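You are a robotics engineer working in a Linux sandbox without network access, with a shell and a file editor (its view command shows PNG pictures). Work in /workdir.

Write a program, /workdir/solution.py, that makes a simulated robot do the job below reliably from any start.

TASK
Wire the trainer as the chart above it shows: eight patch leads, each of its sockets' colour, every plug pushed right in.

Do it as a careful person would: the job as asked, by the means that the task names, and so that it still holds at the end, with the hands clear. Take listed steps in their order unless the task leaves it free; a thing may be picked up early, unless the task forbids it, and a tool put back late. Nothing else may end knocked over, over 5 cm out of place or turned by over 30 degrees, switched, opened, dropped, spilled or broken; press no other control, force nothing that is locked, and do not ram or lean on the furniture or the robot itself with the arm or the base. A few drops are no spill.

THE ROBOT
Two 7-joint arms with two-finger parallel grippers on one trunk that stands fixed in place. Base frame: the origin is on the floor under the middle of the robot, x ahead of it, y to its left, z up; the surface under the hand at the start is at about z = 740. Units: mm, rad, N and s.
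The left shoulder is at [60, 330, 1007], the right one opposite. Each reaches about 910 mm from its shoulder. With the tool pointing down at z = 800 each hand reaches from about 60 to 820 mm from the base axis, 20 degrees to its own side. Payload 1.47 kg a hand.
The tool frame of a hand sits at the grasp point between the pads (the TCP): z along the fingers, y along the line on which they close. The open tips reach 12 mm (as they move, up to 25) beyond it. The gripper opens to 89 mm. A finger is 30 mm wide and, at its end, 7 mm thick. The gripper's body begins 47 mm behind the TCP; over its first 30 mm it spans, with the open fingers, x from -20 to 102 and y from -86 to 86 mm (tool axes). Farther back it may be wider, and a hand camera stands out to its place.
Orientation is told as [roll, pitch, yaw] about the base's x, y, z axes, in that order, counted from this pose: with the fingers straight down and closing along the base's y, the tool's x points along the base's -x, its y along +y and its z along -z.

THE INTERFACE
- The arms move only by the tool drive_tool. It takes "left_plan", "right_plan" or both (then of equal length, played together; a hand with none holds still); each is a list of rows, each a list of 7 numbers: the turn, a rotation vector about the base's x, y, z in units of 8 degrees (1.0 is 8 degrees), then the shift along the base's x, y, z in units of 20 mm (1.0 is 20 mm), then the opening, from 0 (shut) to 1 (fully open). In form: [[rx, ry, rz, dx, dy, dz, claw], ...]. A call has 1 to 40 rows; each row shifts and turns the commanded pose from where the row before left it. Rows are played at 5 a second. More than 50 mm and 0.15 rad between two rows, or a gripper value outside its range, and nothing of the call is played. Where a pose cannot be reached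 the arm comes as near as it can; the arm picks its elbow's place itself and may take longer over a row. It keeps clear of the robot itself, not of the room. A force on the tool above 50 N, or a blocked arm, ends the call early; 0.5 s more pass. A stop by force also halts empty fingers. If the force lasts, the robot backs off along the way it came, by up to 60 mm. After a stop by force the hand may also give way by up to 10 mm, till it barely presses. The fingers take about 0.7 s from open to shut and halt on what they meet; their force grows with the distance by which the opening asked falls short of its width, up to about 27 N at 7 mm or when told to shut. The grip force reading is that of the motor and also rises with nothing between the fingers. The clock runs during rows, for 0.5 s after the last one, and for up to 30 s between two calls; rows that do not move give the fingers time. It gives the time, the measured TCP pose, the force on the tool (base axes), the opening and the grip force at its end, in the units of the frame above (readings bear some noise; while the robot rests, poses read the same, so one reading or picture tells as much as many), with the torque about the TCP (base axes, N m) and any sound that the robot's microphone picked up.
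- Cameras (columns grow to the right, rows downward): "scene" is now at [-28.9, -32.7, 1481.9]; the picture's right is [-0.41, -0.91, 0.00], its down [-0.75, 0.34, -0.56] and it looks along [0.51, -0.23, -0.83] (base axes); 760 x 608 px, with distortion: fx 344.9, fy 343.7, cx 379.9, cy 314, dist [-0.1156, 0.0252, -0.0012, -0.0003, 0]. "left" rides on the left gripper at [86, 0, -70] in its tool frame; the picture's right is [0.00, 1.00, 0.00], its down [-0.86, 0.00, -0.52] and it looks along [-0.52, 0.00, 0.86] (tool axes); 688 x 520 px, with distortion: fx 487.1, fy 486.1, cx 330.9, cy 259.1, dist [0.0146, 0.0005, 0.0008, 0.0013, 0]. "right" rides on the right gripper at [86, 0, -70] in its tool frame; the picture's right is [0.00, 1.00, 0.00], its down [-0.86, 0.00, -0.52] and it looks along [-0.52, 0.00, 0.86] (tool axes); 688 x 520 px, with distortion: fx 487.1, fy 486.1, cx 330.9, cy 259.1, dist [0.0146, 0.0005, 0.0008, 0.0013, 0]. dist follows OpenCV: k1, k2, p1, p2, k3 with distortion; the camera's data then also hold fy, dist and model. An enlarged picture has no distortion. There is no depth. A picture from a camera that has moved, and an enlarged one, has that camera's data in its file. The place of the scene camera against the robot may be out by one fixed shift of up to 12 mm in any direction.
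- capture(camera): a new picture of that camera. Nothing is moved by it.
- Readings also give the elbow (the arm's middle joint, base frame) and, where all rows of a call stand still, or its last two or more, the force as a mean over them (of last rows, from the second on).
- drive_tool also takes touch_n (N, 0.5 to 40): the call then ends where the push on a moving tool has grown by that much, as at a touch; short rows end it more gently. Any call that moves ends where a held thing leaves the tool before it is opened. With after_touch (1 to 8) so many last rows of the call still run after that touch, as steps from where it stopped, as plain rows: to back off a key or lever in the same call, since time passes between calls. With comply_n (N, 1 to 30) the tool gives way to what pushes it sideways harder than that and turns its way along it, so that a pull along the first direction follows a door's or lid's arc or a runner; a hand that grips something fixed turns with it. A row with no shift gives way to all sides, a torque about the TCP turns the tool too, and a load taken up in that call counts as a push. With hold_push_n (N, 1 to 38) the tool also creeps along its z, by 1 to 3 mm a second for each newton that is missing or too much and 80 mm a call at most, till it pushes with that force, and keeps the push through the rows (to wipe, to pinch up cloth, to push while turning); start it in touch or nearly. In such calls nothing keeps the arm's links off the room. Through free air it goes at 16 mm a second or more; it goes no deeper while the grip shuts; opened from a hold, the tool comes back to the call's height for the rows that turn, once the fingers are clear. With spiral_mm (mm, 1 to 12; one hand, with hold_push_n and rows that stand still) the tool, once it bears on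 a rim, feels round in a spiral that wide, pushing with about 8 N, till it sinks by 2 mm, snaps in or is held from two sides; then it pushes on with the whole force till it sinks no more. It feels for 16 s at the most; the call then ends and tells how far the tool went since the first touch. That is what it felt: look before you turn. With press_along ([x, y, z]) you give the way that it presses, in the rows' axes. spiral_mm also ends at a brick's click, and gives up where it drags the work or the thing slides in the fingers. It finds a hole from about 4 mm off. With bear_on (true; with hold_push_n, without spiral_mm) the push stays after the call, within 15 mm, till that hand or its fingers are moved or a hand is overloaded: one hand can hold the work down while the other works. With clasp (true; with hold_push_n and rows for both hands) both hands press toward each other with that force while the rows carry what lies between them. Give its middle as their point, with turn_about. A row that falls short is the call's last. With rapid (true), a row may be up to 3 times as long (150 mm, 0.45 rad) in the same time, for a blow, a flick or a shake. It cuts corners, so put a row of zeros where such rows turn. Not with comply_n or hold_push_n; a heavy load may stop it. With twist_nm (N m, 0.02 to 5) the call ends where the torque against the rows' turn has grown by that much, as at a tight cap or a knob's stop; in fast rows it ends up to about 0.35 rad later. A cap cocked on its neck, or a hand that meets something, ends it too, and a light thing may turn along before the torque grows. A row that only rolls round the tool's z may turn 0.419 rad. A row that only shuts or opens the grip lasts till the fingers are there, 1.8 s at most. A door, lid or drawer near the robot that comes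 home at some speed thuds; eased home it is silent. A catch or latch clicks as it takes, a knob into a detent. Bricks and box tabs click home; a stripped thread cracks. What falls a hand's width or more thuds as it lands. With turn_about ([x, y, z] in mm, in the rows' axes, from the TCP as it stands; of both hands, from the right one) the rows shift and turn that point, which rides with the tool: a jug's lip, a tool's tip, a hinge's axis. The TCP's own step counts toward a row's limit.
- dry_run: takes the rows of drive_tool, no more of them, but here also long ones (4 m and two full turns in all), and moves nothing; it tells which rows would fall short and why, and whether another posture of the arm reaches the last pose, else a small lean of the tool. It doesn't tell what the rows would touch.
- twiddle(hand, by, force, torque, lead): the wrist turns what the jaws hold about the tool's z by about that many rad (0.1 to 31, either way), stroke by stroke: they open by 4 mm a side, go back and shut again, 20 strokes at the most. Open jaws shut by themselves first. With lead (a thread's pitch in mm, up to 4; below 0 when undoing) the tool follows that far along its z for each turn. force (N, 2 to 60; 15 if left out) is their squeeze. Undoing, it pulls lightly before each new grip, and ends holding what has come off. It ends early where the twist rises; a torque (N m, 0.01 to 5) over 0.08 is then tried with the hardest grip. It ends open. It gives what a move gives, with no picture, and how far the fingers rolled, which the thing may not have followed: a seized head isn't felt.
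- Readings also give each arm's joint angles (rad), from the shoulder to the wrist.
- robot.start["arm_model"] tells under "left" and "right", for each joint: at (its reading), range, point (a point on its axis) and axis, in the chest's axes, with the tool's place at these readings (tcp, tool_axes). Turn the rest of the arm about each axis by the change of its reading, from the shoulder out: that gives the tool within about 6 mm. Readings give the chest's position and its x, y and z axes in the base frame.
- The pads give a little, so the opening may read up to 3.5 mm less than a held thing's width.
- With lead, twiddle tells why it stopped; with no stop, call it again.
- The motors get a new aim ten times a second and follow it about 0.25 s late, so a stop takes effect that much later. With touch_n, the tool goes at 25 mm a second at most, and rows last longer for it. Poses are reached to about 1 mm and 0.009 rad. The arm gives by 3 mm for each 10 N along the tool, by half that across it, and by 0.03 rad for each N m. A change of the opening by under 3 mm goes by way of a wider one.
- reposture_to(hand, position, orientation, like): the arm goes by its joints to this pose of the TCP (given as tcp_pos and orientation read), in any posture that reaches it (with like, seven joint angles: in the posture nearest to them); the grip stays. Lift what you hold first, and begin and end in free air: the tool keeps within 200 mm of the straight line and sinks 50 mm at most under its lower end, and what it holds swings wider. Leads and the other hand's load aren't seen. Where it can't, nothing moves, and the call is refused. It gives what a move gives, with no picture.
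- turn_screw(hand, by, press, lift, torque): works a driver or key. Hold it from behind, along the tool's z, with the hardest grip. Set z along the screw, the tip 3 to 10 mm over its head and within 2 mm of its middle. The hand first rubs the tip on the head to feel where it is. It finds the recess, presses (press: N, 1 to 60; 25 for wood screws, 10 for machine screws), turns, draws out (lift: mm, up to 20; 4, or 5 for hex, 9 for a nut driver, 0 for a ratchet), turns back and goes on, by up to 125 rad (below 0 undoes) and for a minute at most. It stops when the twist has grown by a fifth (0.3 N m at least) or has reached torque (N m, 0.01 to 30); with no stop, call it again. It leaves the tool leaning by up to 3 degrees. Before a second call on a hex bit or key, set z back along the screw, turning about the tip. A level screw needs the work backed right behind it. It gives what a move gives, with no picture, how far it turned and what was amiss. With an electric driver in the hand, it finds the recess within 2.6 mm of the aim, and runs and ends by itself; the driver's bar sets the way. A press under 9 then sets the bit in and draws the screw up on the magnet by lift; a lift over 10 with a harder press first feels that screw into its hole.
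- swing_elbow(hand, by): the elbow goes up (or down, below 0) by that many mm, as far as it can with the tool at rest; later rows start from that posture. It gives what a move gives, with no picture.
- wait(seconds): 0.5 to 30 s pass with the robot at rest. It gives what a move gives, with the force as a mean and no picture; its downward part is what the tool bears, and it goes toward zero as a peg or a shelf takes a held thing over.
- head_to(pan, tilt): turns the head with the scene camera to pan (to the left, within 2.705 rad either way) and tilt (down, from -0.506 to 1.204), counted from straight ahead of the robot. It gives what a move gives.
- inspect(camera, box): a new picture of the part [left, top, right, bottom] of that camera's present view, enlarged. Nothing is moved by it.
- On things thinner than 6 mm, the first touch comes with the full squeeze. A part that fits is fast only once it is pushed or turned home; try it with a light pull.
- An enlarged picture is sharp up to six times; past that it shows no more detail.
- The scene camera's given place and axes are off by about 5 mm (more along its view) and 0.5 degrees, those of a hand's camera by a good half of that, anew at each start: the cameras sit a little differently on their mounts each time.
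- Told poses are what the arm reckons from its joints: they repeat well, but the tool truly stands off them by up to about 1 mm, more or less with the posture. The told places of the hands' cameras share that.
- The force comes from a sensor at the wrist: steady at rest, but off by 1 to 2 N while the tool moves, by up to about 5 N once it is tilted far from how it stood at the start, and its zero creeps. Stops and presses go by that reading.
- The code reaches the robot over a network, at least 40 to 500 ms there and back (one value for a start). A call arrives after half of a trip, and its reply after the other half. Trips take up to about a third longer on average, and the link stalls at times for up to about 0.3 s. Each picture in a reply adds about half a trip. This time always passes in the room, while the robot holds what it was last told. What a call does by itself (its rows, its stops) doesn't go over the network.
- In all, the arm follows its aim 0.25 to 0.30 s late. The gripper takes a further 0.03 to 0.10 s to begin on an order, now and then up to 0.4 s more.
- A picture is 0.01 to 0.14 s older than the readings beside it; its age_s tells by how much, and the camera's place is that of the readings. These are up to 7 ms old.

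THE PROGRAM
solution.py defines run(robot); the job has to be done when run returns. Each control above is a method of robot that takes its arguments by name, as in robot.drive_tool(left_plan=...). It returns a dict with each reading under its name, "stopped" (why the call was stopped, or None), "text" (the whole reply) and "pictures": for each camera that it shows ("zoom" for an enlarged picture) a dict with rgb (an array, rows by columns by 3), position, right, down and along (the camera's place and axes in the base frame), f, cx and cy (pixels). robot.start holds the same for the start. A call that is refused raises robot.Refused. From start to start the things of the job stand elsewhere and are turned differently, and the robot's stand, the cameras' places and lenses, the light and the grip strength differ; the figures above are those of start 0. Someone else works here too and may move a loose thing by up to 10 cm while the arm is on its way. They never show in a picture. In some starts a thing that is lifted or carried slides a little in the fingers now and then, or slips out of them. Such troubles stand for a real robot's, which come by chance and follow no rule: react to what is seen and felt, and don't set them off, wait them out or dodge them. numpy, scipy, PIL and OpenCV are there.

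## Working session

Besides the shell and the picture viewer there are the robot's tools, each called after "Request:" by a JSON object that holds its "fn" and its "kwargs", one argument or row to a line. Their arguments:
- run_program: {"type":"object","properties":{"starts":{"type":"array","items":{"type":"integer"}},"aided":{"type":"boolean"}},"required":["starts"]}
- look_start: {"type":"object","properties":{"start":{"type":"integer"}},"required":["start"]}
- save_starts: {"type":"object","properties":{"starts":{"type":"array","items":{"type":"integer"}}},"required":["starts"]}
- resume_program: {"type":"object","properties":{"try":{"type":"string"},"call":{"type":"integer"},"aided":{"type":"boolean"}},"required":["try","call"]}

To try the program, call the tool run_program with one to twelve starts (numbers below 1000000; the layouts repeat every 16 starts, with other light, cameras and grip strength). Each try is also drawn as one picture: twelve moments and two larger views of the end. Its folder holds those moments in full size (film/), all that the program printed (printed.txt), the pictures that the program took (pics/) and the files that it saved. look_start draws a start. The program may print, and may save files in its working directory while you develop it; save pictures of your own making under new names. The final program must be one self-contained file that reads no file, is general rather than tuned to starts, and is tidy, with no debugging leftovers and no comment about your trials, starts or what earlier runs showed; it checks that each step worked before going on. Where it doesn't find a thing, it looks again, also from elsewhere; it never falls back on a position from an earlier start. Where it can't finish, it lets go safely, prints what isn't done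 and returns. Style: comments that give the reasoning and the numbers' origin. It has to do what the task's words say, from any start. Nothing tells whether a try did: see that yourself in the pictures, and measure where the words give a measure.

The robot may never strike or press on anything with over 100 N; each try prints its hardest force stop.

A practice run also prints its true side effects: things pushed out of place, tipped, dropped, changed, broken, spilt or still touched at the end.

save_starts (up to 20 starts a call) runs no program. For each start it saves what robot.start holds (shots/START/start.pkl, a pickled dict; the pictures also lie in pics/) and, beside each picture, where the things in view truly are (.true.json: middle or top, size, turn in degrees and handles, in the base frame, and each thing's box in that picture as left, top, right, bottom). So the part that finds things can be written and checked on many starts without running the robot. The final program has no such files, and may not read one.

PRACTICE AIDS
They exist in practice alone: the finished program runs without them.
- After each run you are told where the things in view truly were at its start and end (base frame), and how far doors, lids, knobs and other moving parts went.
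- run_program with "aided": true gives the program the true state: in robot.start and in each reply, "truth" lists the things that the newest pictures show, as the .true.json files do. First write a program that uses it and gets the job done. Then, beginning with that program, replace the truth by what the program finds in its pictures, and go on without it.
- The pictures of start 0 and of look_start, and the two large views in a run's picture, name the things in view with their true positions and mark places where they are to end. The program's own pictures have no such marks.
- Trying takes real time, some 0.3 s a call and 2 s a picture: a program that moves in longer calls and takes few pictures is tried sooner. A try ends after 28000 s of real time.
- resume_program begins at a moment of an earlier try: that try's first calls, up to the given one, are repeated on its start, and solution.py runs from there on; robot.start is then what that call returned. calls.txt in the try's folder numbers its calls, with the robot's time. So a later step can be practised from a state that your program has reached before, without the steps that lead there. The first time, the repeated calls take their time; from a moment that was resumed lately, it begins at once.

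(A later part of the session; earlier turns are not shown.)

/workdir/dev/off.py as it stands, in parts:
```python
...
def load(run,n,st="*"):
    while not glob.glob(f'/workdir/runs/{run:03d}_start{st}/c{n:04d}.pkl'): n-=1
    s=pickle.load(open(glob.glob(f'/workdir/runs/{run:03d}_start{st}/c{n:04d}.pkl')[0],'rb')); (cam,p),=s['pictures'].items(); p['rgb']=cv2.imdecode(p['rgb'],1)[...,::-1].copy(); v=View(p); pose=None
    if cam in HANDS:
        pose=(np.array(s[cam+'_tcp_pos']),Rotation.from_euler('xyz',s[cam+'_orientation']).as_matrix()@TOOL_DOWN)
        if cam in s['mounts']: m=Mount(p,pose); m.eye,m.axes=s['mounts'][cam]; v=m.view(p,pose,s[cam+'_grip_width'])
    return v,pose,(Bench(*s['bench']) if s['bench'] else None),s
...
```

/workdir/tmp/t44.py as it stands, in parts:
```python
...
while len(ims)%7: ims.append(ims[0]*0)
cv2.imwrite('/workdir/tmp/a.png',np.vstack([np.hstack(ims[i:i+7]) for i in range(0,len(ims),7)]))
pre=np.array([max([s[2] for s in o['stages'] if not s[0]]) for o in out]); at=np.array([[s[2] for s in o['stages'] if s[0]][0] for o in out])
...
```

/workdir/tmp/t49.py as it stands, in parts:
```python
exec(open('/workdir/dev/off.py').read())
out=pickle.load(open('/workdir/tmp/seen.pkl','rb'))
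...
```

Request:
{"fn": "run_program", "kwargs": {
  "starts": [73,108,98,100],
  "aided": true
}}

```text
start 73: the program ran to its end; ended at 743 s after 377 calls; force stops 0; side effects: none; picture: runs/025_start73/film.png
truly, at the start (base frame, mm): red patch lead middle [522.0, 179.0, 743.0]; red plug middle [482.0, 86.0, 746.0], turned -13.0 degrees; red plug middle [519.0, 77.0, 746.0], turned -13.0 degrees; blue patch lead middle [657.0, 310.0, 743.0]; blue plug middle [640.0, 210.0, 746.0], turned 1.0 degrees; blue plug middle [678.0, 211.0, 746.0], turned 1.0 degrees; yellow patch lead middle [499.0, 304.0, 743.0]; yellow plug middle [482.0, 204.0, 746.0], turned 1.0 degrees; yellow plug middle [520.0, 205.0, 746.0], turned 1.0 degrees; yellow patch lead middle [590.0, -414.0, 743.0]; yellow plug middle [556.0, -318.0, 746.0], turned 8.0 degrees; yellow plug middle [594.0, -313.0, 746.0], turned 8.0 degrees; yellow patch lead middle [580.0, 278.0, 743.0]; yellow plug middle [564.0, 178.0, 746.0], turned 1.0 degrees; yellow plug middle [602.0, 179.0, 746.0], turned 1.0 degrees; green patch lead middle [457.0, -317.0, 743.0]
truly, at the end (base frame, mm): red patch lead middle [522.0, 179.0, 743.0]; red plug middle [482.0, 86.0, 746.0], turned -13.0 degrees; red plug middle [519.0, 77.0, 746.0], turned -13.0 degrees; blue patch lead middle [657.0, 310.0, 743.0]; blue plug middle [640.0, 210.0, 746.0], turned 1.0 degrees; blue plug middle [678.0, 211.0, 746.0], turned 1.0 degrees; yellow patch lead middle [487.0, -7.0, 769.0]; yellow plug middle [568.0, -19.0, 808.0], turned 98.0 degrees; yellow plug middle [437.0, 123.0, 746.0], turned -165.0 degrees; yellow patch lead middle [557.0, -56.0, 853.0]; yellow plug middle [568.0,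 -103.0, 808.0], turned 43.0 degrees; yellow plug middle [628.0, -19.0, 867.0], turned -76.0 degrees; yellow patch lead middle [580.0, 278.0, 743.0]; yellow plug middle [564.0, 178.0, 746.0], turned 1.0 degrees; yellow plug middle [602.0, 179.0, 746.0], turned 1.0 degrees; green patch lead middle [479.0, -65.0, 770.0]
  94 s  The lower row's socket 4 has its plug.
 174 s  The lower row's socket 5 has its plug.
 259 s  The plug is drawn from the lower row's socket 6 again.
 262 s  Setback: a cord seemed to be pinched under the plug.
 324 s  Setback: the fingers didn't close on the yellow lead alone.
 423 s  The lower row's socket 6 has its plug.
 504 s  The plug is drawn from the upper row's socket 4 again.
 507 s  Setback: a cord seemed to be pinched under the plug.
 588 s  The upper row's socket 4 has its plug.
 650 s  The lower row's socket 7 has its plug.
 706 s  The plug is drawn from the upper row's socket 6 again.
 708 s  Setback: a cord seemed to be pinched under the plug.
 743 s  Not done: no plug in the upper row's socket 1, upper row's socket 2, upper row's socket 3, upper row's socket 5, upper row's socket 6, upper row's socket 7, upper row's socket 8, lower row's socket 1, lower row's socket 2, lower row's socket 3, lower row's socket 8.

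start 108: the program ran to its end; ended at 734 s after 360 calls; force stops 0; side effects: none; picture: runs/025_start108/film.png
truly, at the start (base frame, mm): red patch lead middle [555.0, 348.0, 743.0]; red plug middle [535.0, 249.0, 746.0], turned -1.0 degrees; red plug middle [573.0, 249.0, 746.0], turned -1.0 degrees; blue patch lead middle [769.0, 314.0, 743.0]; blue plug middle [805.0, 220.0, 746.0], turned 32.0 degrees; blue plug middle [837.0, 239.0, 746.0], turned 32.0 degrees; yellow patch lead middle [464.0, 285.0, 743.0]; yellow plug middle [434.0, 188.0, 746.0], turned -6.0 degrees; yellow plug middle [472.0, 184.0, 746.0], turned -6.0 degrees; yellow patch lead middle [572.0, -266.0, 745.0]; yellow plug middle [542.0, -170.0, 746.0], turned 3.0 degrees; yellow plug middle [580.0, -168.0, 746.0], turned 3.0 degrees; yellow patch lead middle [625.0, 332.0, 743.0]; yellow plug middle [625.0, 230.0, 746.0], turned 11.0 degrees; yellow plug middle [662.0, 237.0, 746.0], turned 11.0 degrees; green patch lead middle [576.0, -379.0, 743.0]
truly, at the end (base frame, mm): red patch lead middle [555.0, 348.0, 743.0]; red plug middle [535.0, 249.0, 746.0], turned -1.0 degrees; red plug middle [573.0, 249.0, 746.0], turned -1.0 degrees; blue patch lead middle [769.0, 314.0, 743.0]; blue plug middle [805.0, 220.0, 746.0], turned 32.0 degrees; blue plug middle [837.0, 239.0, 746.0], turned 32.0 degrees; yellow patch lead middle [519.0, 85.0, 775.0]; yellow plug middle [458.0, 225.0, 746.0], turned 13.0 degrees; yellow plug middle [618.0, 31.0, 807.0], turned 98.0 degrees; yellow patch lead middle [541.0, 5.0, 793.0]; yellow plug middle [616.0, -53.0, 810.0], turned 94.0 degrees; yellow plug middle [500.0, 21.0, 750.0], turned -159.0 degrees; yellow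 patch lead middle [625.0, 332.0, 743.0]; yellow plug middle [625.0, 230.0, 746.0], turned 11.0 degrees; yellow plug middle [662.0, 237.0, 746.0], turned 11.0 degrees; green patch lead middle [576.0, -379.0, 743.0]
  92 s  The lower row's socket 4 has its plug.
 178 s  The lower row's socket 5 has its plug.
 266 s  The plug is drawn from the lower row's socket 6 again.
 269 s  Setback: a cord seemed to be pinched under the plug.
 377 s  The lower row's socket 6 has its plug.
 452 s  The plug is drawn from the upper row's socket 4 again.
 454 s  Setback: a cord seemed to be pinched under the plug.
 536 s  Setback: the plug didn't snap into the upper row's socket 4.
 667 s  Setback: the yellow plug slipped out of the fingers.
 704 s  Setback: no plug could be pulled from the upper row's socket 4.
 734 s  Not done: no plug in the upper row's socket 1, upper row's socket 2, upper row's socket 3, upper row's socket 4, upper row's socket 5, upper row's socket 6, upper row's socket 7, upper row's socket 8, lower row's socket 1, lower row's socket 2, lower row's socket 3, lower row's socket 7, lower row's socket 8.

start 98: the program ran to its end; ended at 779 s after 398 calls; force stops 0; side effects: none; picture: runs/025_start98/film.png
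truly, at the start (base frame, mm): red patch lead middle [354.0, 766.0, 743.0]; red plug middle [329.0, 668.0, 746.0], turned -4.0 degrees; red plug middle [367.0, 666.0, 746.0], turned -4.0 degrees; blue patch lead middle [528.0, 797.0, 743.0]; blue plug middle [531.0, 696.0, 746.0], turned 13.0 degrees; blue plug middle [568.0, 704.0, 746.0], turned 13.0 degrees; yellow patch lead middle [292.0, 680.0, 743.0]; yellow patch lead middle [401.0, 182.0, 747.0]; yellow plug middle [339.0, 263.0, 746.0], turned 11.0 degrees; yellow plug middle [376.0, 270.0, 746.0], turned 11.0 degrees; yellow patch lead middle [464.0, 752.0, 743.0]; yellow plug middle [444.0, 653.0, 746.0], turned -1.0 degrees; yellow plug middle [482.0, 653.0, 746.0], turned -1.0 degrees; green patch lead middle [424.0, 71.0, 743.0]; green plug middle [393.0, 167.0, 746.0], turned 7.0 degrees; green plug middle [430.0, 172.0, 746.0], turned 7.0 degrees
truly, at the end (base frame, mm): red patch lead middle [354.0, 766.0, 743.0]; red plug middle [329.0, 668.0, 746.0], turned -4.0 degrees; red plug middle [367.0, 666.0, 746.0], turned -4.0 degrees; blue patch lead middle [528.0, 797.0, 743.0]; blue plug middle [531.0, 696.0, 746.0], turned 13.0 degrees; blue plug middle [568.0, 704.0, 746.0], turned 13.0 degrees; yellow patch lead middle [323.0, 489.0, 776.0]; yellow plug middle [259.0, 629.0, 746.0], turned 16.0 degrees; yellow plug middle [418.0, 431.0, 808.0], turned 98.0 degrees; yellow patch lead middle [389.0, 275.0, 811.0]; yellow plug middle [418.0, 347.0, 808.0], turned -79.0 degrees; yellow plug middle [362.0, 250.0, 746.0], turned -144.0 degrees; yellow patch lead middle [464.0, 752.0, 743.0]; yellow plug middle [444.0, 653.0, 746.0], turned -1.0 degrees; yellow plug middle [482.0, 653.0, 746.0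], turned -1.0 degrees; green patch lead middle [423.0, 70.0, 743.0]
  79 s  The lower row's socket 4 has its plug.
 169 s  The lower row's socket 5 has its plug.
 254 s  The plug is drawn from the lower row's socket 6 again.
 256 s  Setback: a cord seemed to be pinched under the plug.
 360 s  The lower row's socket 6 has its plug.
 409 s  Setback: the free yellow plug couldn't be taken as it lay.
 479 s  The plug is drawn from the upper row's socket 4 again.
 482 s  Setback: a cord seemed to be pinched under the plug.
 540 s  Setback: the fingers came down on something.
 594 s  Setback: the yellow plug keeps sliding from between the fingers.
 650 s  Setback: the fingers didn't close on the yellow lead alone.
 725 s  Setback: the fingers came down on something.
 760 s  Setback: the fingers came down on something.
 779 s  Not done: no plug in the upper row's socket 1, upper row's socket 2, upper row's socket 3, upper row's socket 4, upper row's socket 5, upper row's socket 6, upper row's socket 7, upper row's socket 8, lower row's socket 1, lower row's socket 2, lower row's socket 3, lower row's socket 7, lower row's socket 8.

start 100: the program ran to its end; ended at 747 s after 325 calls; force stops 0; side effects: none; picture: runs/025_start100/film.png
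truly, at the start (base frame, mm): red patch lead middle [469.0, 352.0, 745.0]; red plug middle [443.0, 263.0, 746.0], turned -18.0 degrees; red plug middle [468.0, 250.0, 746.0], turned -21.0 degrees; blue patch lead middle [628.0, 492.0, 743.0]; blue plug middle [583.0, 401.0, 746.0], turned -16.0 degrees; blue plug middle [619.0, 391.0, 746.0], turned -16.0 degrees; yellow patch lead middle [343.0, 355.0, 743.0]; yellow plug middle [344.0, 254.0, 746.0], turned 11.0 degrees; yellow plug middle [381.0, 261.0, 746.0], turned 11.0 degrees; yellow patch lead middle [533.0, -272.0, 743.0]; yellow plug middle [504.0, -175.0, 746.0], turned 6.0 degrees; yellow plug middle [542.0, -171.0, 746.0], turned 6.0 degrees; yellow patch lead middle [414.0, 440.0, 743.0]; yellow plug middle [418.0, 339.0, 746.0], turned 13.0 degrees; yellow plug middle [455.0, 348.0, 746.0], turned 13.0 degrees; green patch lead middle [442.0, -129.0, 748.0]
truly, at the end (base frame, mm): red patch lead middle [469.0, 352.0, 745.0]; red plug middle [443.0, 263.0, 746.0], turned -18.0 degrees; red plug middle [468.0, 250.0, 746.0], turned -21.0 degrees; blue patch lead middle [628.0, 492.0, 743.0]; blue plug middle [583.0, 401.0, 746.0], turned -16.0 degrees; blue plug middle [619.0, 391.0, 746.0], turned -16.0 degrees; yellow patch lead middle [438.0, 113.0, 778.0]; yellow plug middle [518.0, 131.0, 808.0], turned 98.0 degrees; yellow plug middle [393.0, 232.0, 746.0], turned -164.0 degrees; yellow patch lead middle [412.0, 110.0, 791.0]; yellow plug middle [364.0, 181.0, 746.0], turned 18.0 degrees; yellow plug middle [518.0, 47.0, 807.0], turned 115.0 degrees; yellow patch lead middle [414.0, 440.0, 743.0]; yellow plug middle [418.0, 339.0, 746.0], turned 13.0 degrees; yellow plug middle [455.0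, 348.0, 746.0], turned 13.0 degrees; green patch lead middle [426.0, 64.0, 769.0]
  97 s  The lower row's socket 4 has its plug.
 189 s  The lower row's socket 5 has its plug.
 282 s  The plug is drawn from the lower row's socket 6 again.
 285 s  Setback: a cord seemed to be pinched under the plug.
 400 s  The lower row's socket 6 has its plug.
 462 s  Setback: the yellow plug sits badly in the fingers.
 533 s  Setback: the free yellow plug couldn't be taken as it lay.
 612 s  Setback: a cord lies across the upper row's socket 4.
 680 s  Setback: the yellow plug keeps sliding from between the fingers.
 726 s  Setback: the fingers didn't close on the yellow lead alone.
 747 s  Not done: no plug in the upper row's socket 1, upper row's socket 2, upper row's socket 3, upper row's socket 4, upper row's socket 5, upper row's socket 6, upper row's socket 7, upper row's socket 8, lower row's socket 1, lower row's socket 2, lower row's socket 3, lower row's socket 7, lower row's socket 8.
```

```bash
cd /workdir; for s in 73 108 98 100; do echo == $s; grep -E "FORCE|hardest|SETBACK|=== lead|unplug|way in|berth|move plug|\] lay |take " runs/025_start$s/log.txt | cut -c1-190 | awk '/=== lead 3 13/{f=1} f' | grep -v "way in" | head -50; done
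```

```text
== 73
[97 186s 250r] === lead 3 13 None
[101 192s 258r] lay [ -51.99 -267.62    6.5 ] 9.0 [-150.  -235.     6.5] [ 0. -1.  0.] heading [-0.  1.  0.]
[101 192s 258r] take right yellow [ -51.99 -267.62    6.5 ] [-0.15  0.99  0.  ] Grip(slant=60.0, twist=0, behind=19.0, opening=26.0) (0.0, 0.0) 5.868134586529515
[123 251s 346r] FORCE pinch, real 10.181844272795797
[125 252s 349r] hardest 20 True
[129 259s 356r] unplug 12.0 [-11.17   0.37  -0.85] heard: heard: heard: snapheard: pop
[130 262s 360r] SETBACK a cord seemed to be pinched under the plug
[142 295s 406r] === lead 3 13 None
[146 300s 414r] lay [-214.08  102.46    6.5 ] 7.1 [-150.  -235.     6.5] [ 0. -1.  0.] heading [0.71 0.71 0.  ]
[146 300s 414r] take right yellow [-214.08  102.46    6.5 ] [-0.43  0.91  0.  ] Grip(slant=60.0, twist=0, behind=19.0, opening=26.0) (0.0, 0.0) 3.6737298472820896
[162 324s 441r] SETBACK the fingers didn't close on the yellow lead alone
[164 330s 449r] === lead 3 13 None
[175 356s 475r] lay [-214.64   92.29    6.5 ] 8.3 [-150.  -235.     6.5] [ 0. -1.  0.] heading [0.71 0.71 0.  ]
[176 367s 482r] take right yellow [-214.64   92.29    6.5 ] [-0.54  0.84  0.  ] Grip(slant=60.0, twist=0, behind=19.0, opening=26.0) (0.0, 0.0) 6.1041294058671305
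[201 423s 563r] hardest 7.8 False
[203 425s 565r] === lead 3 13 13
[208 433s 575r] berth yellow [-160.88 -151.19    6.5 ] [-0.62 -0.79  0.  ] to [-150.  -235.     6.5] [ 0. -1.  0.] (90, 18, 19.0, 36.8) 0.3129458642159716
[208 433s 575r] take right yellow [-160.88 -151.19    6.5 ] [-0.62 -0.79  0.  ] Grip(slant=90, twist=18, behind=19.0, opening=36.8) (0.0, 0.0) 0.3129458642159716
[246 496s 667r] FORCE pinch, real 12.941593473135889
[248 498s 669r] hardest 20 True
[252 504s 676r] unplug 12.5 [-11.16   0.76  -0.61] heard: heard: snapheard: pop
[253 507s 680r] SETBACK a cord seemed to be pinched under the plug
[264 538s 745r] === lead 3 13 13
[268 543s 753r] take right yellow [-209.05  105.59    6.5 ] [-0.75  0.66  0.  ] Grip(slant=60.0, twist=0, behind=19.0, opening=26.0) (0.0, 0.0) 1.2781039504241207
[294 588s 860r] hardest 13.2 False
[296 590s 863r] === lead 5 14 None
[300 595s 870r] lay [-176.28 -268.11    6.5 ] 1.2 [-165.  -307.     6.5] [ 0. -1.  0.] heading [0.71 0.71 0.  ]
[300 595s 870r] take right green [-176.28 -268.11    6.5 ] [0.01 1.   0.  ] Grip(slant=60.0, twist=0, behind=19.0, opening=26.0) (0.0, 0.0) 1.681249615663678
[325 650s 972r] hardest 11.0 False
[327 651s 975r] === lead 5 14 14
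[332 660s 989r] take right green [-184.67 -317.83    6.5 ] [-0.2  -0.98  0.  ] Grip(slant=60.0, twist=0, behind=19.0, opening=26.0) (0.0, 0.0) 0.13728295604594393
[353 697s 1057r] FORCE pinch, real 8.484849668307241
[355 699s 1060r] hardest 20 True
[359 706s 1070r] unplug 12.0 [-12.03   0.83   0.16] heard: heard: heard: snapheard: pop
[360 708s 1076r] SETBACK a cord seemed to be pinched under the plug
== 108
[94 189s 252r] === lead 3 13 None
[98 197s 264r] lay [-114.57 -169.09    6.5 ] 4.1 [-165.  -265.     6.5] [-0. -1.  0.] heading [0. 1. 0.]
[98 197s 264r] take right yellow [-114.57 -169.09    6.5 ] [-0.05  1.    0.  ] Grip(slant=60.0, twist=0, behind=19.0, opening=26.0) (0.0, 0.0) 5.632732781505413
[121 258s 363r] FORCE pinch, real 8.839823706893817
[123 260s 366r] hardest 20 True
[127 266s 377r] unplug 11.9 [-11.5   -0.22  -0.18] heard: heard: heard: snapheard: pop
[128 269s 383r] SETBACK a cord seemed to be pinched under the plug
[141 305s 430r] === lead 3 13 None
[145 310s 438r] lay [-219.36  103.89    6.5 ] 7.2 [-195.  -235.     6.5] [-0. -1.  0.] heading [0. 1. 0.]
[146 320s 444r] take right yellow [-219.36  103.89    6.5 ] [-0.58  0.82  0.  ] Grip(slant=60.0, twist=0, behind=19.0, opening=26.0) (0.0, 0.0) 6.13840401922415
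[172 377s 534r] hardest 20.8 False
[175 379s 537r] === lead 3 13 13
[179 384s 543r] berth yellow [-163.85 -199.83    6.5 ] [-0.79 -0.61  0.  ] to [-150.  -250.     6.5] [-0. -1.  0.] (90, 0, 19.0, 26.0) 0.520929221249423
[179 384s 543r] take right yellow [-163.85 -199.83    6.5 ] [-0.79 -0.61  0.  ] Grip(slant=90, twist=0, behind=19.0, opening=26.0) (0.0, 0.0) 0.520929221249423
[213 444s 636r] FORCE pinch, real 13.504439453341124
[215 445s 638r] hardest 20 True
[219 452s 645r] unplug 12.2 [-11.75   0.28  -0.45] heard: heard: snapheard: pop
[220 454s 649r] SETBACK a cord seemed to be pinched under the plug
[233 491s 695r] === lead 3 13 13
[237 496s 703r] take left yellow [-189.49  101.35    6.5 ] [-0.37  0.93  0.  ] Grip(slant=60.0, twist=0, behind=19.0, opening=26.0) (0.0, 0.0) 0.4615331340662637
[258 536s 775r] SETBACK the plug didn't snap into the upper row's socket 4
[266 560s 825r] === lead 3 13 13
[271 572s 841r] berth yellow [-168.86 -193.75    6.5 ] [ 0.13 -0.99  0.  ] to [-190.87 -233.57    6.5 ] [-0.26 -0.97  0.  ] (90, 0, 19.0, 26.0) 0.5433910813689611
[271 572s 841r] take right yellow [-168.86 -193.75    6.5 ] [ 0.13 -0.99  0.  ] Grip(slant=90, twist=0, behind=19.0, opening=26.0) (0.0, 0.0) 0.5433910813689611
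[335 667s 1052r] SETBACK the yellow plug slipped out of the fingers
[344 703s 1113r] unplug 0.0 [15.68 -1.23 -0.03] 
[345 704s 1115r] SETBACK no plug could be pulled from the upper row's socket 4
== 98
[96 183s 252r] === lead 3 13 None
[100 189s 259r] lay [-116.62 -136.81    6.5 ] 4.1 [-150.  -265.     6.5] [-0. -1.  0.] heading [0. 1. 0.]
[100 189s 259r] take right yellow [-116.62 -136.81    6.5 ] [-0.18  0.98  0.  ] Grip(slant=60.0, twist=0, behind=19.0, opening=26.0) (0.0, 0.0) 1.4924870024436565
[125 246s 348r] FORCE pinch, real 10.463094391471232
[127 248s 350r] hardest 20 True
[131 254s 358r] unplug 12.0 [-11.66   0.56  -0.27] heard: heard: heard: snapheard: pop
[132 256s 362r] SETBACK a cord seemed to be pinched under the plug
[147 288s 410r] === lead 3 13 None
[152 296s 420r] lay [-197.66 -259.83    6.5 ] 6.6 [-210.    79.     6.5] [0. 1. 0.] heading [ 0.71 -0.71  0.  ]
[153 300s 422r] take left yellow [-197.66 -259.83    6.5 ] [-0.52 -0.85  0.  ] Grip(slant=60.0, twist=0, behind=19.0, opening=26.0) (0.0, 0.0) 3.4546621322955997
[181 360s 507r] hardest 9.2 False
[183 361s 509r] === lead 3 13 13
[190 375s 530r] move plug yellow [-227.71   69.99    6.5 ] to [-201.    103.37    6.5 ] [-0.5   0.87  0.  ] (90, 0, 19.0, 26.0) 2.467274619471778
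[190 375s 530r] take left yellow [-227.71   69.99    6.5 ] [-0.22  0.98  0.  ] Grip(slant=90, twist=0, behind=19.0, opening=26.0) (0.0, 0.0) 2.467274619471778
[203 409s 564r] SETBACK the free yellow plug couldn't be taken as it lay
[205 414s 569r] === lead 3 13 13
[210 423s 584r] take left yellow [-196.54  103.7     6.5 ] [-0.08  1.    0.  ] Grip(slant=60.0, twist=0, behind=19.0, opening=26.0) (0.0, 0.0) 3.2505413787684674
[233 471s 643r] FORCE pinch, real 7.918863582952879
[235 472s 645r] hardest 20 True
[239 479s 651r] unplug 12.0 [-11.69  -0.08  -0.92] heard: heard: snapheard: pop
[240 482s 655r] SETBACK a cord seemed to be pinched under the plug
[252 513s 692r] === lead 3 13 13
[257 521s 703r] take left yellow [-160.37 -234.89    6.5 ] [-0.59 -0.81  0.  ] Grip(slant=60.0, twist=0, behind=19.0, opening=26.0) (0.0, 0.0) 1.1811944088714112
[272 540s 740r] SETBACK the fingers came down on something
[274 546s 752r] === lead 3 13 13
[279 555s 763r] berth yellow [-140.97 -194.82    6.5 ] [-0.64 -0.77  0.  ] to [-160.87 -248.57    6.5 ] [-0.26 -0.97  0.  ] (90, 0, 19.0, 26.0) 3.7772942519887587
[280 559s 767r] take left yellow [-140.97 -194.82    6.5 ] [-0.64 -0.77  0.  ] Grip(slant=90, twist=0, behind=19.0, opening=26.0) (0.0, 0.0) 3.7772942519887587
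[304 594s 842r] SETBACK the yellow plug keeps sliding from between the fingers
[306 600s 852r] === lead 3 13 13
[312 611s 866r] berth yellow [-166.78 -232.98    6.5 ] [-0.84 -0.54  0.  ] to [-160.87 -248.57    6.5 ] [-0.26 -0.97  0.  ] (90, 0, 19.0, 26.0) 3.646271048894739
[313 616s 870r] take left yellow [-166.78 -232.98    6.5 ] [-0.84 -0.54  0.  ] Grip(slant=90, twist=0, behind=19.0, opening=26.0) (0.0, 0.0) 3.646271048894739
[337 650s 937r] SETBACK the fingers didn't close on the yellow lead alone
[341 672s 985r] === lead 3 13 13
[361 708s 1032r] berth yellow [ -97.68 -145.62    6.5 ] [-0.62  0.79  0.  ] to [-201.    118.37    6.5 ] [-0.5   0.87  0.  ] (90, 0, 19.0, 26.0) 3.598586790350685
[362 714s 1037r] take left yellow [ -97.68 -145.62    6.5 ] [-0.62  0.79  0.  ] Grip(slant=90, twist=0, behind=19.0, opening=26.0) (0.0, 0.0) 3.598586790350685
[368 725s 1053r] SETBACK the fingers came down on something
[370 730s 1062r] === lead 3 13 13
[376 741s 1075r] berth yellow [ -97.43 -147.88    6.5 ] [-0.54  0.84  0.  ] to [-201.   -229.37    6.5 ] [-0.5  -0.87  0.  ] (75, 0, 19.0, 18.5) 3.9082804794873343
[377 746s 1079r] take left yellow [ -97.43 -147.88    6.5 ] [-0.54  0.84  0.  ] Grip(slant=75, twist=0, behind=19.0, opening=18.5) (71.28253069892526, 0.0) 3.9082804794873343
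[387 760s 1103r] SETBACK the fingers came down on something
== 100
[92 202s 266r] === lead 3 13 None
[96 210s 273r] lay [ -53.78 -273.69    6.5 ] 2.7 [-195.  -265.     6.5] [ 0. -1.  0.] heading [0.71 0.71 0.  ]
[96 210s 273r] take right yellow [ -53.78 -273.69    6.5 ] [-0.11  0.99  0.  ] Grip(slant=60.0, twist=0, behind=19.0, opening=26.0) (0.0, 0.0) 1.4647560578812977
[121 272s 368r] FORCE pinch, real 14.000925099400039
[123 274s 371r] hardest 20 True
[127 282s 380r] unplug 12.0 [-11.52   0.35   0.16] heard: heard: heard: snapheard: pop
[128 285s 384r] SETBACK a cord seemed to be pinched under the plug
[141 323s 429r] === lead 3 13 None
[145 329s 436r] lay [-160.29 -162.93    6.5 ] 7.4 [-165.  -175.     6.5] [ 0. -1.  0.] heading [0.71 0.71 0.  ]
[146 338s 442r] take right yellow [-160.29 -162.93    6.5 ] [ 0.5  -0.86  0.  ] Grip(slant=60.0, twist=0, behind=19.0, opening=26.0) (0.0, 0.0) 1.3031151896235846
[172 400s 534r] hardest 11.8 False
[174 403s 536r] === lead 3 13 13
[179 412s 544r] berth yellow [-181.91 -200.82    6.5 ] [ 0.14 -0.99  0.  ] to [-180.  -250.     6.5] [ 0. -1.  0.] (90, 0, 19.0, 26.0) 0.2965434434010649
[179 412s 544r] take right yellow [-181.91 -200.82    6.5 ] [ 0.14 -0.99  0.  ] Grip(slant=90, twist=0, behind=19.0, opening=26.0) (0.0, 0.0) 0.2965434434010649
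[204 462s 619r] SETBACK the yellow plug sits badly in the fingers
[211 483s 651r] === lead 3 13 13
[215 490s 661r] move plug yellow [-196.36   73.88    6.5 ] to [-186.   -229.37    6.5 ] [-0.5  -0.87  0.  ] (90, 0, -2, 26.0) 0.24300740421005484
[215 490s 661r] take right yellow [-196.36   73.88    6.5 ] [-0.33  0.94  0.  ] Grip(slant=90, twist=0, behind=-2, opening=26.0) (0.0, 0.0) 0.24300740421005484
[228 533s 722r] SETBACK the free yellow plug couldn't be taken as it lay
[230 539s 729r] === lead 3 13 13
[234 546s 738r] berth yellow [-190.27 -194.8     6.5 ] [-0.88 -0.48  0.  ] to [-180.  -250.     6.5] [ 0. -1.  0.] (90, 18, 19.0, 36.8) 0.4878991582704398
[234 546s 738r] take right yellow [-190.27 -194.8     6.5 ] [-0.88 -0.48  0.  ] Grip(slant=90, twist=18, behind=19.0, opening=36.8) (0.0, 0.0) 0.4878991582704398
[260 612s 875r] SETBACK a cord lies across the upper row's socket 4
[267 633s 915r] === lead 3 13 13
[272 646s 931r] take left yellow [-203.46   65.78    6.5 ] [-0.61  0.79  0.  ] Grip(slant=60.0, twist=0, behind=19.0, opening=26.0) (0.0, 0.0) 0.24574256979843717
[291 680s 1013r] SETBACK the yellow plug keeps sliding from between the fingers
[293 685s 1027r] === lead 3 13 13
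[297 693s 1038r] berth yellow [-184.64   46.46    6.5 ] [-0.35  0.94  0.  ] to [-205.87  122.57    6.5 ] [-0.26  0.97  0.  ] (90, 0, 19.0, 26.0) 0.17886594331411254
[297 693s 1038r] take left yellow [-184.64   46.46    6.5 ] [-0.35  0.94  0.  ] Grip(slant=90, twist=0, behind=19.0, opening=26.0) (6.197271775454283, 0.0) 0.17886594331411254
[313 726s 1099r] SETBACK the fingers didn't close on the yellow lead alone
```

```bash
cd /workdir; cat dev/s3.sh dev/lg.sh; for s in 73 108 98 100; do ls runs/025_start$s/pics | grep zoom | grep png | tr '\n' ' '; echo; done
```

```text
#!/bin/bash
# very compact summary: s3.sh run start
grep -E "===|SETBACK|move plug|pull cord|heard.*(pop|thud)" /workdir/runs/$(printf %03d $1)_start$2/log.txt | sed -E -e 's/^\[([0-9]+) [0-9]+s [0-9]+r\]/\1/' -e 's/=== lead ([0-9]+) ([0-9]+) None/==B\2/' -e 's/=== lead ([0-9]+) ([0-9]+) ([0-9]+)/==T\1/' -e 's/([0-9])\.[0-9]*/\1/g' -e 's/drive_tool.*heard.*(pop|thud).*/\U\1/' -e 's/reposture_to.*heard.*(pop|thud).*/\U\1/' -e 's/  */ /g' -e 's/SETBACK/!!/' -e 's/ to \[.*//' -e 's/the (left|right) hand was stopped: stopped in row [0-9]+ \((left|right) hand\): /STOP /' -e 's/the force on the tool changed by as much as was asked.*/touch/' -e "s/the free [a-z]+ plug couldn't be taken as it lay/not taken/" | cut -c1-${3:-62} | awk '{ if ($2 ~ /^==/) printf " %s@%s", substr($2,3),$1; else printf " {%s}", $0 } END {print ""}'
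#!/bin/bash
# lg.sh run start from to
awk -v a=$3 -v b=$4 '{n=substr($1,2)+0; if ($1 ~ /^\[[0-9]+$/ && n>=a && n<=b) print}' /workdir/runs/$(printf %03d $1)_start$2/log.txt | sed -e 's/\["[a-z]* joints allow[^"]*",\? \?\]\?//' -e 's/  */ /g' | cut -c1-${5:-210}
015_zoom.png 072_zoom.png 121_zoom.png 169_zoom.png 197_zoom.png 241_zoom.png 302_zoom.png 340_zoom.png 372_zoom.png 414_zoom.png 422_zoom.png 
014_zoom.png 069_zoom.png 115_zoom.png 166_zoom.png 212_zoom.png 268_zoom.png 311_zoom.png 397_zoom.png 404_zoom.png 
013_zoom.png 066_zoom.png 118_zoom.png 173_zoom.png 219_zoom.png 243_zoom.png 288_zoom.png 317_zoom.png 351_zoom.png 388_zoom.png 418_zoom.png 438_zoom.png 444_zoom.png 
013_zoom.png 069_zoom.png 116_zoom.png 168_zoom.png 211_zoom.png 252_zoom.png 273_zoom.png 312_zoom.png 340_zoom.png 363_zoom.png 370_zoom.png 
```

```bash
cd /workdir; dev/lg.sh 25 108 155 175 200; ls runs/025_start108/c01[5-7]*; cat > tmp/t50.py <<'E'
exec(open('/workdir/dev/off.py').read())
run,st=int(sys.argv[1]),sys.argv[2]; ims=[]
for n in map(int,sys.argv[3:]):
    v,pose,b,s=load(run,n,st); im=cv2.resize(v.rgb[...,::-1],(688,520)); cv2.putText(im,str(n),(5,20),0,0.7,(255,0,255),2); ims.append(im)
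while len(ims)%3: ims.append(ims[0]*0)
cv2.imwrite('/workdir/tmp/a.png',np.vstack([np.hstack(ims[i:i+3]) for i in range(0,len(ims),3)]))
E
python tmp/t50.py 25 108 123 141 162 171 172 175
```

```text
[155 331s 481r] drive_tool right 14.1s 23.5r [ 413.9 142.3 1086.6] F [ 0.3 0.6 -1.1] w 12.9 q [-1.56 -0.65 1.81 1.35 1.13 1.74 1.34] 
[156 345s 491r] drive_tool right 5.3s 10.8r [ 459.5 -276.1 1085.2] F [-0.2 0.5 -0.8] w 12.9 q [-1.23 -0.42 0.85 2. 0.78 1.68 1.1 ] 
[157 351s 498r] drive_tool right 4.4s 6.9r [459.3 -61.4 919.5] F [ 0.1 0.9 -0.7] w 12.9 q [-1.21 -0.56 1.46 2.25 1.21 1.19 1.21] 
[157 355s 498r] swivel 6.4 0.6 [-1.21 -0.56 1.46 2.25 1.21 1.19 1.21] [-1.19 0.93 1.46 2.38 0.53 0.23 -2.71]
[157 355s 499r] refused it found no way there; nothing moved
[157 355s 499r] refused it found no way there; nothing moved
[158 355s 502r] reposture_to right 2.1s 3.5r [483.1 -93.2 928.6] F [ 0.3 0.4 -1. ] w 12.9 q [-1.16 -0.15 1.43 2.28 1.01 0.92 0.24] 
[158 357s 502r] swivel 0.7 0.6 [-1.16 -0.15 1.43 2.28 1.01 0.92 0.24] [-1.19 0.93 1.46 2.38 0.53 0.23 -2.71]
[158 357s 502r] refused it found no way there; nothing moved
[159 357s 507r] reposture_to right 2.7s 5.0r [ 516.3 -117.9 915. ] F [-0.6 0.9 -1.1] w 12.9 q [-1.19 0.39 1.45 2.33 0.76 0.56 -1.22] 
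[159 360s 507r] swivel 0.6 0.6 [-1.19 0.39 1.45 2.33 0.76 0.56 -1.22] [-1.19 0.93 1.46 2.38 0.53 0.23 -2.71]
[160 360s 511r] reposture_to right 2.5s 4.4r [ 547.3 -118.7 906. ] F [-0.5 1. -1.2] w 12.9 q [-1.2 0.95 1.46 2.38 0.48 0.21 -2.68] 
[161 362s 514r] drive_tool right 1.4s 2.7r [ 587.2 -118.4 863.8] F [-0.8 1. -0.7] w 12.9 q [-1.04 1.04 1.29 2.22 0.42 0.23 -2.72] 
[162 364s 516r] gripped front -0.1 (66) rear 1.5 (0.154) aside 0.0
[162 364s 516r] rings [3, 4, 5, 6, 10, 13] bench [-0.11 2.18 0.4 ] hole [0.07 0.05 0.07]
[163 364s 519r] drive_tool right 1.9s 3.1r [587. -76. 843.1] F [-0.2 1.2 -1. ] w 12.9 q [-0.9 1.09 1.26 2.22 0.42 0.06 -2.7 ] 
[164 366s 524r] drive_tool right 2.9s 4.8r [600. -74.9 831.2] F [-2.1 2.8 1.1] w 12.9 q [-0.86 1.13 1.23 2.16 0.4 0.08 -2.71] 
[164 368s 524r] probe (0, 0) from [-8.98 0.64 -0.67] to [ 8.48 -0.61 0.4 ] F [-2.26 -2.88 -0.21]
[165 368s 525r] drive_tool right 1.0s 1.4r [601.8 -74.7 829.2] F [-4.1 3. 2.9] w 12.9 q [-0.85 1.13 1.22 2.15 0.39 0.09 -2.72] 
[165 370s 525r] stage False [12.48 0.49 -0.32] [11.06 -1.06 0.28] F [-4.88 -1.93 0.55]
[166 370s 526r] drive_tool right 1.0s 1.3r [603.2 -75. 827.8] F [-7.3 1.3 5.4] w 12.9 q [-0.85 1.14 1.22 2.14 0.39 0.09 -2.72] 
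[166 370s 526r] stage False [16.48 1.34 -0.55] [12.98 -0.9 0.19] F [-8.91 -0.34 -0.23]
[167 370s 527r] drive_tool right 1.0s 1.1r [604.2 -75.1 826.8] F [-10. 0.6 8.6] w 12.9 q [-0.85 1.14 1.22 2.13 0.39 0.1 -2.72] 
[167 372s 527r] stage False [20.48 2.06 -0.7 ] [14.3 -1. 0.23] F [-13.08 0.42 -0. ]
[168 372s 529r] drive_tool right 1.1s 1.1r [605.4 -74.9 826. ] F [-15.4 -1.8 14.1] w 12.9 q [-0.84 1.15 1.21 2.12 0.38 0.12 -2.72] 'heard: snap']
[168 373s 529r] stage True [24.48 2.86 -0.88] [15.57 -1.44 0.51] F [-20.79 2.8 -0.35]
[169 373s 530r] drive_tool right 1.0s 1.2r [604.1 -74.8 827.2] F [-4.4 1.9 2.8] w 12.9 q [-0.84 1.14 1.22 2.14 0.39 0.09 -2.71] 
[169 374s 530r] push True [14.15 -0.83 0.43] F [-5.02 -0.89 0.09]
[170 374s 531r] drive_tool right 1.8s 1.5r [604.2 -74.9 827.2] F [-0.6 0.8 -0.8] w 16.8 q [-0.85 1.14 1.22 2.14 0.39 0.09 -2.71] 
[171 375s 532r] drive_tool right 1.5s 1.1r [ 590. -121.7 853.3] F [-0.7 0.9 -0.9] w 16.8 q [-1.02 1.05 1.28 2.24 0.38 0.17 -2.69] 
[172 377s 534r] hardest 20.8 False
[174 377s 536r] drive_tool right 2.0s 1.0r [ 569. -155.5 926.1] F [-0.5 1.3 -1. ] w 25.5 q [-1.27 0.88 1.47 2.32 0.43 0.32 -2.61] 
[175 379s 537r] shot
[175 379s 537r] === lead 3 13 13
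runs/025_start108/c0152.pkl
runs/025_start108/c0162.pkl
runs/025_start108/c0172.pkl
runs/025_start108/c0173.pkl
runs/025_start108/c0175.pkl
runs/025_start108/c0178.pkl
```

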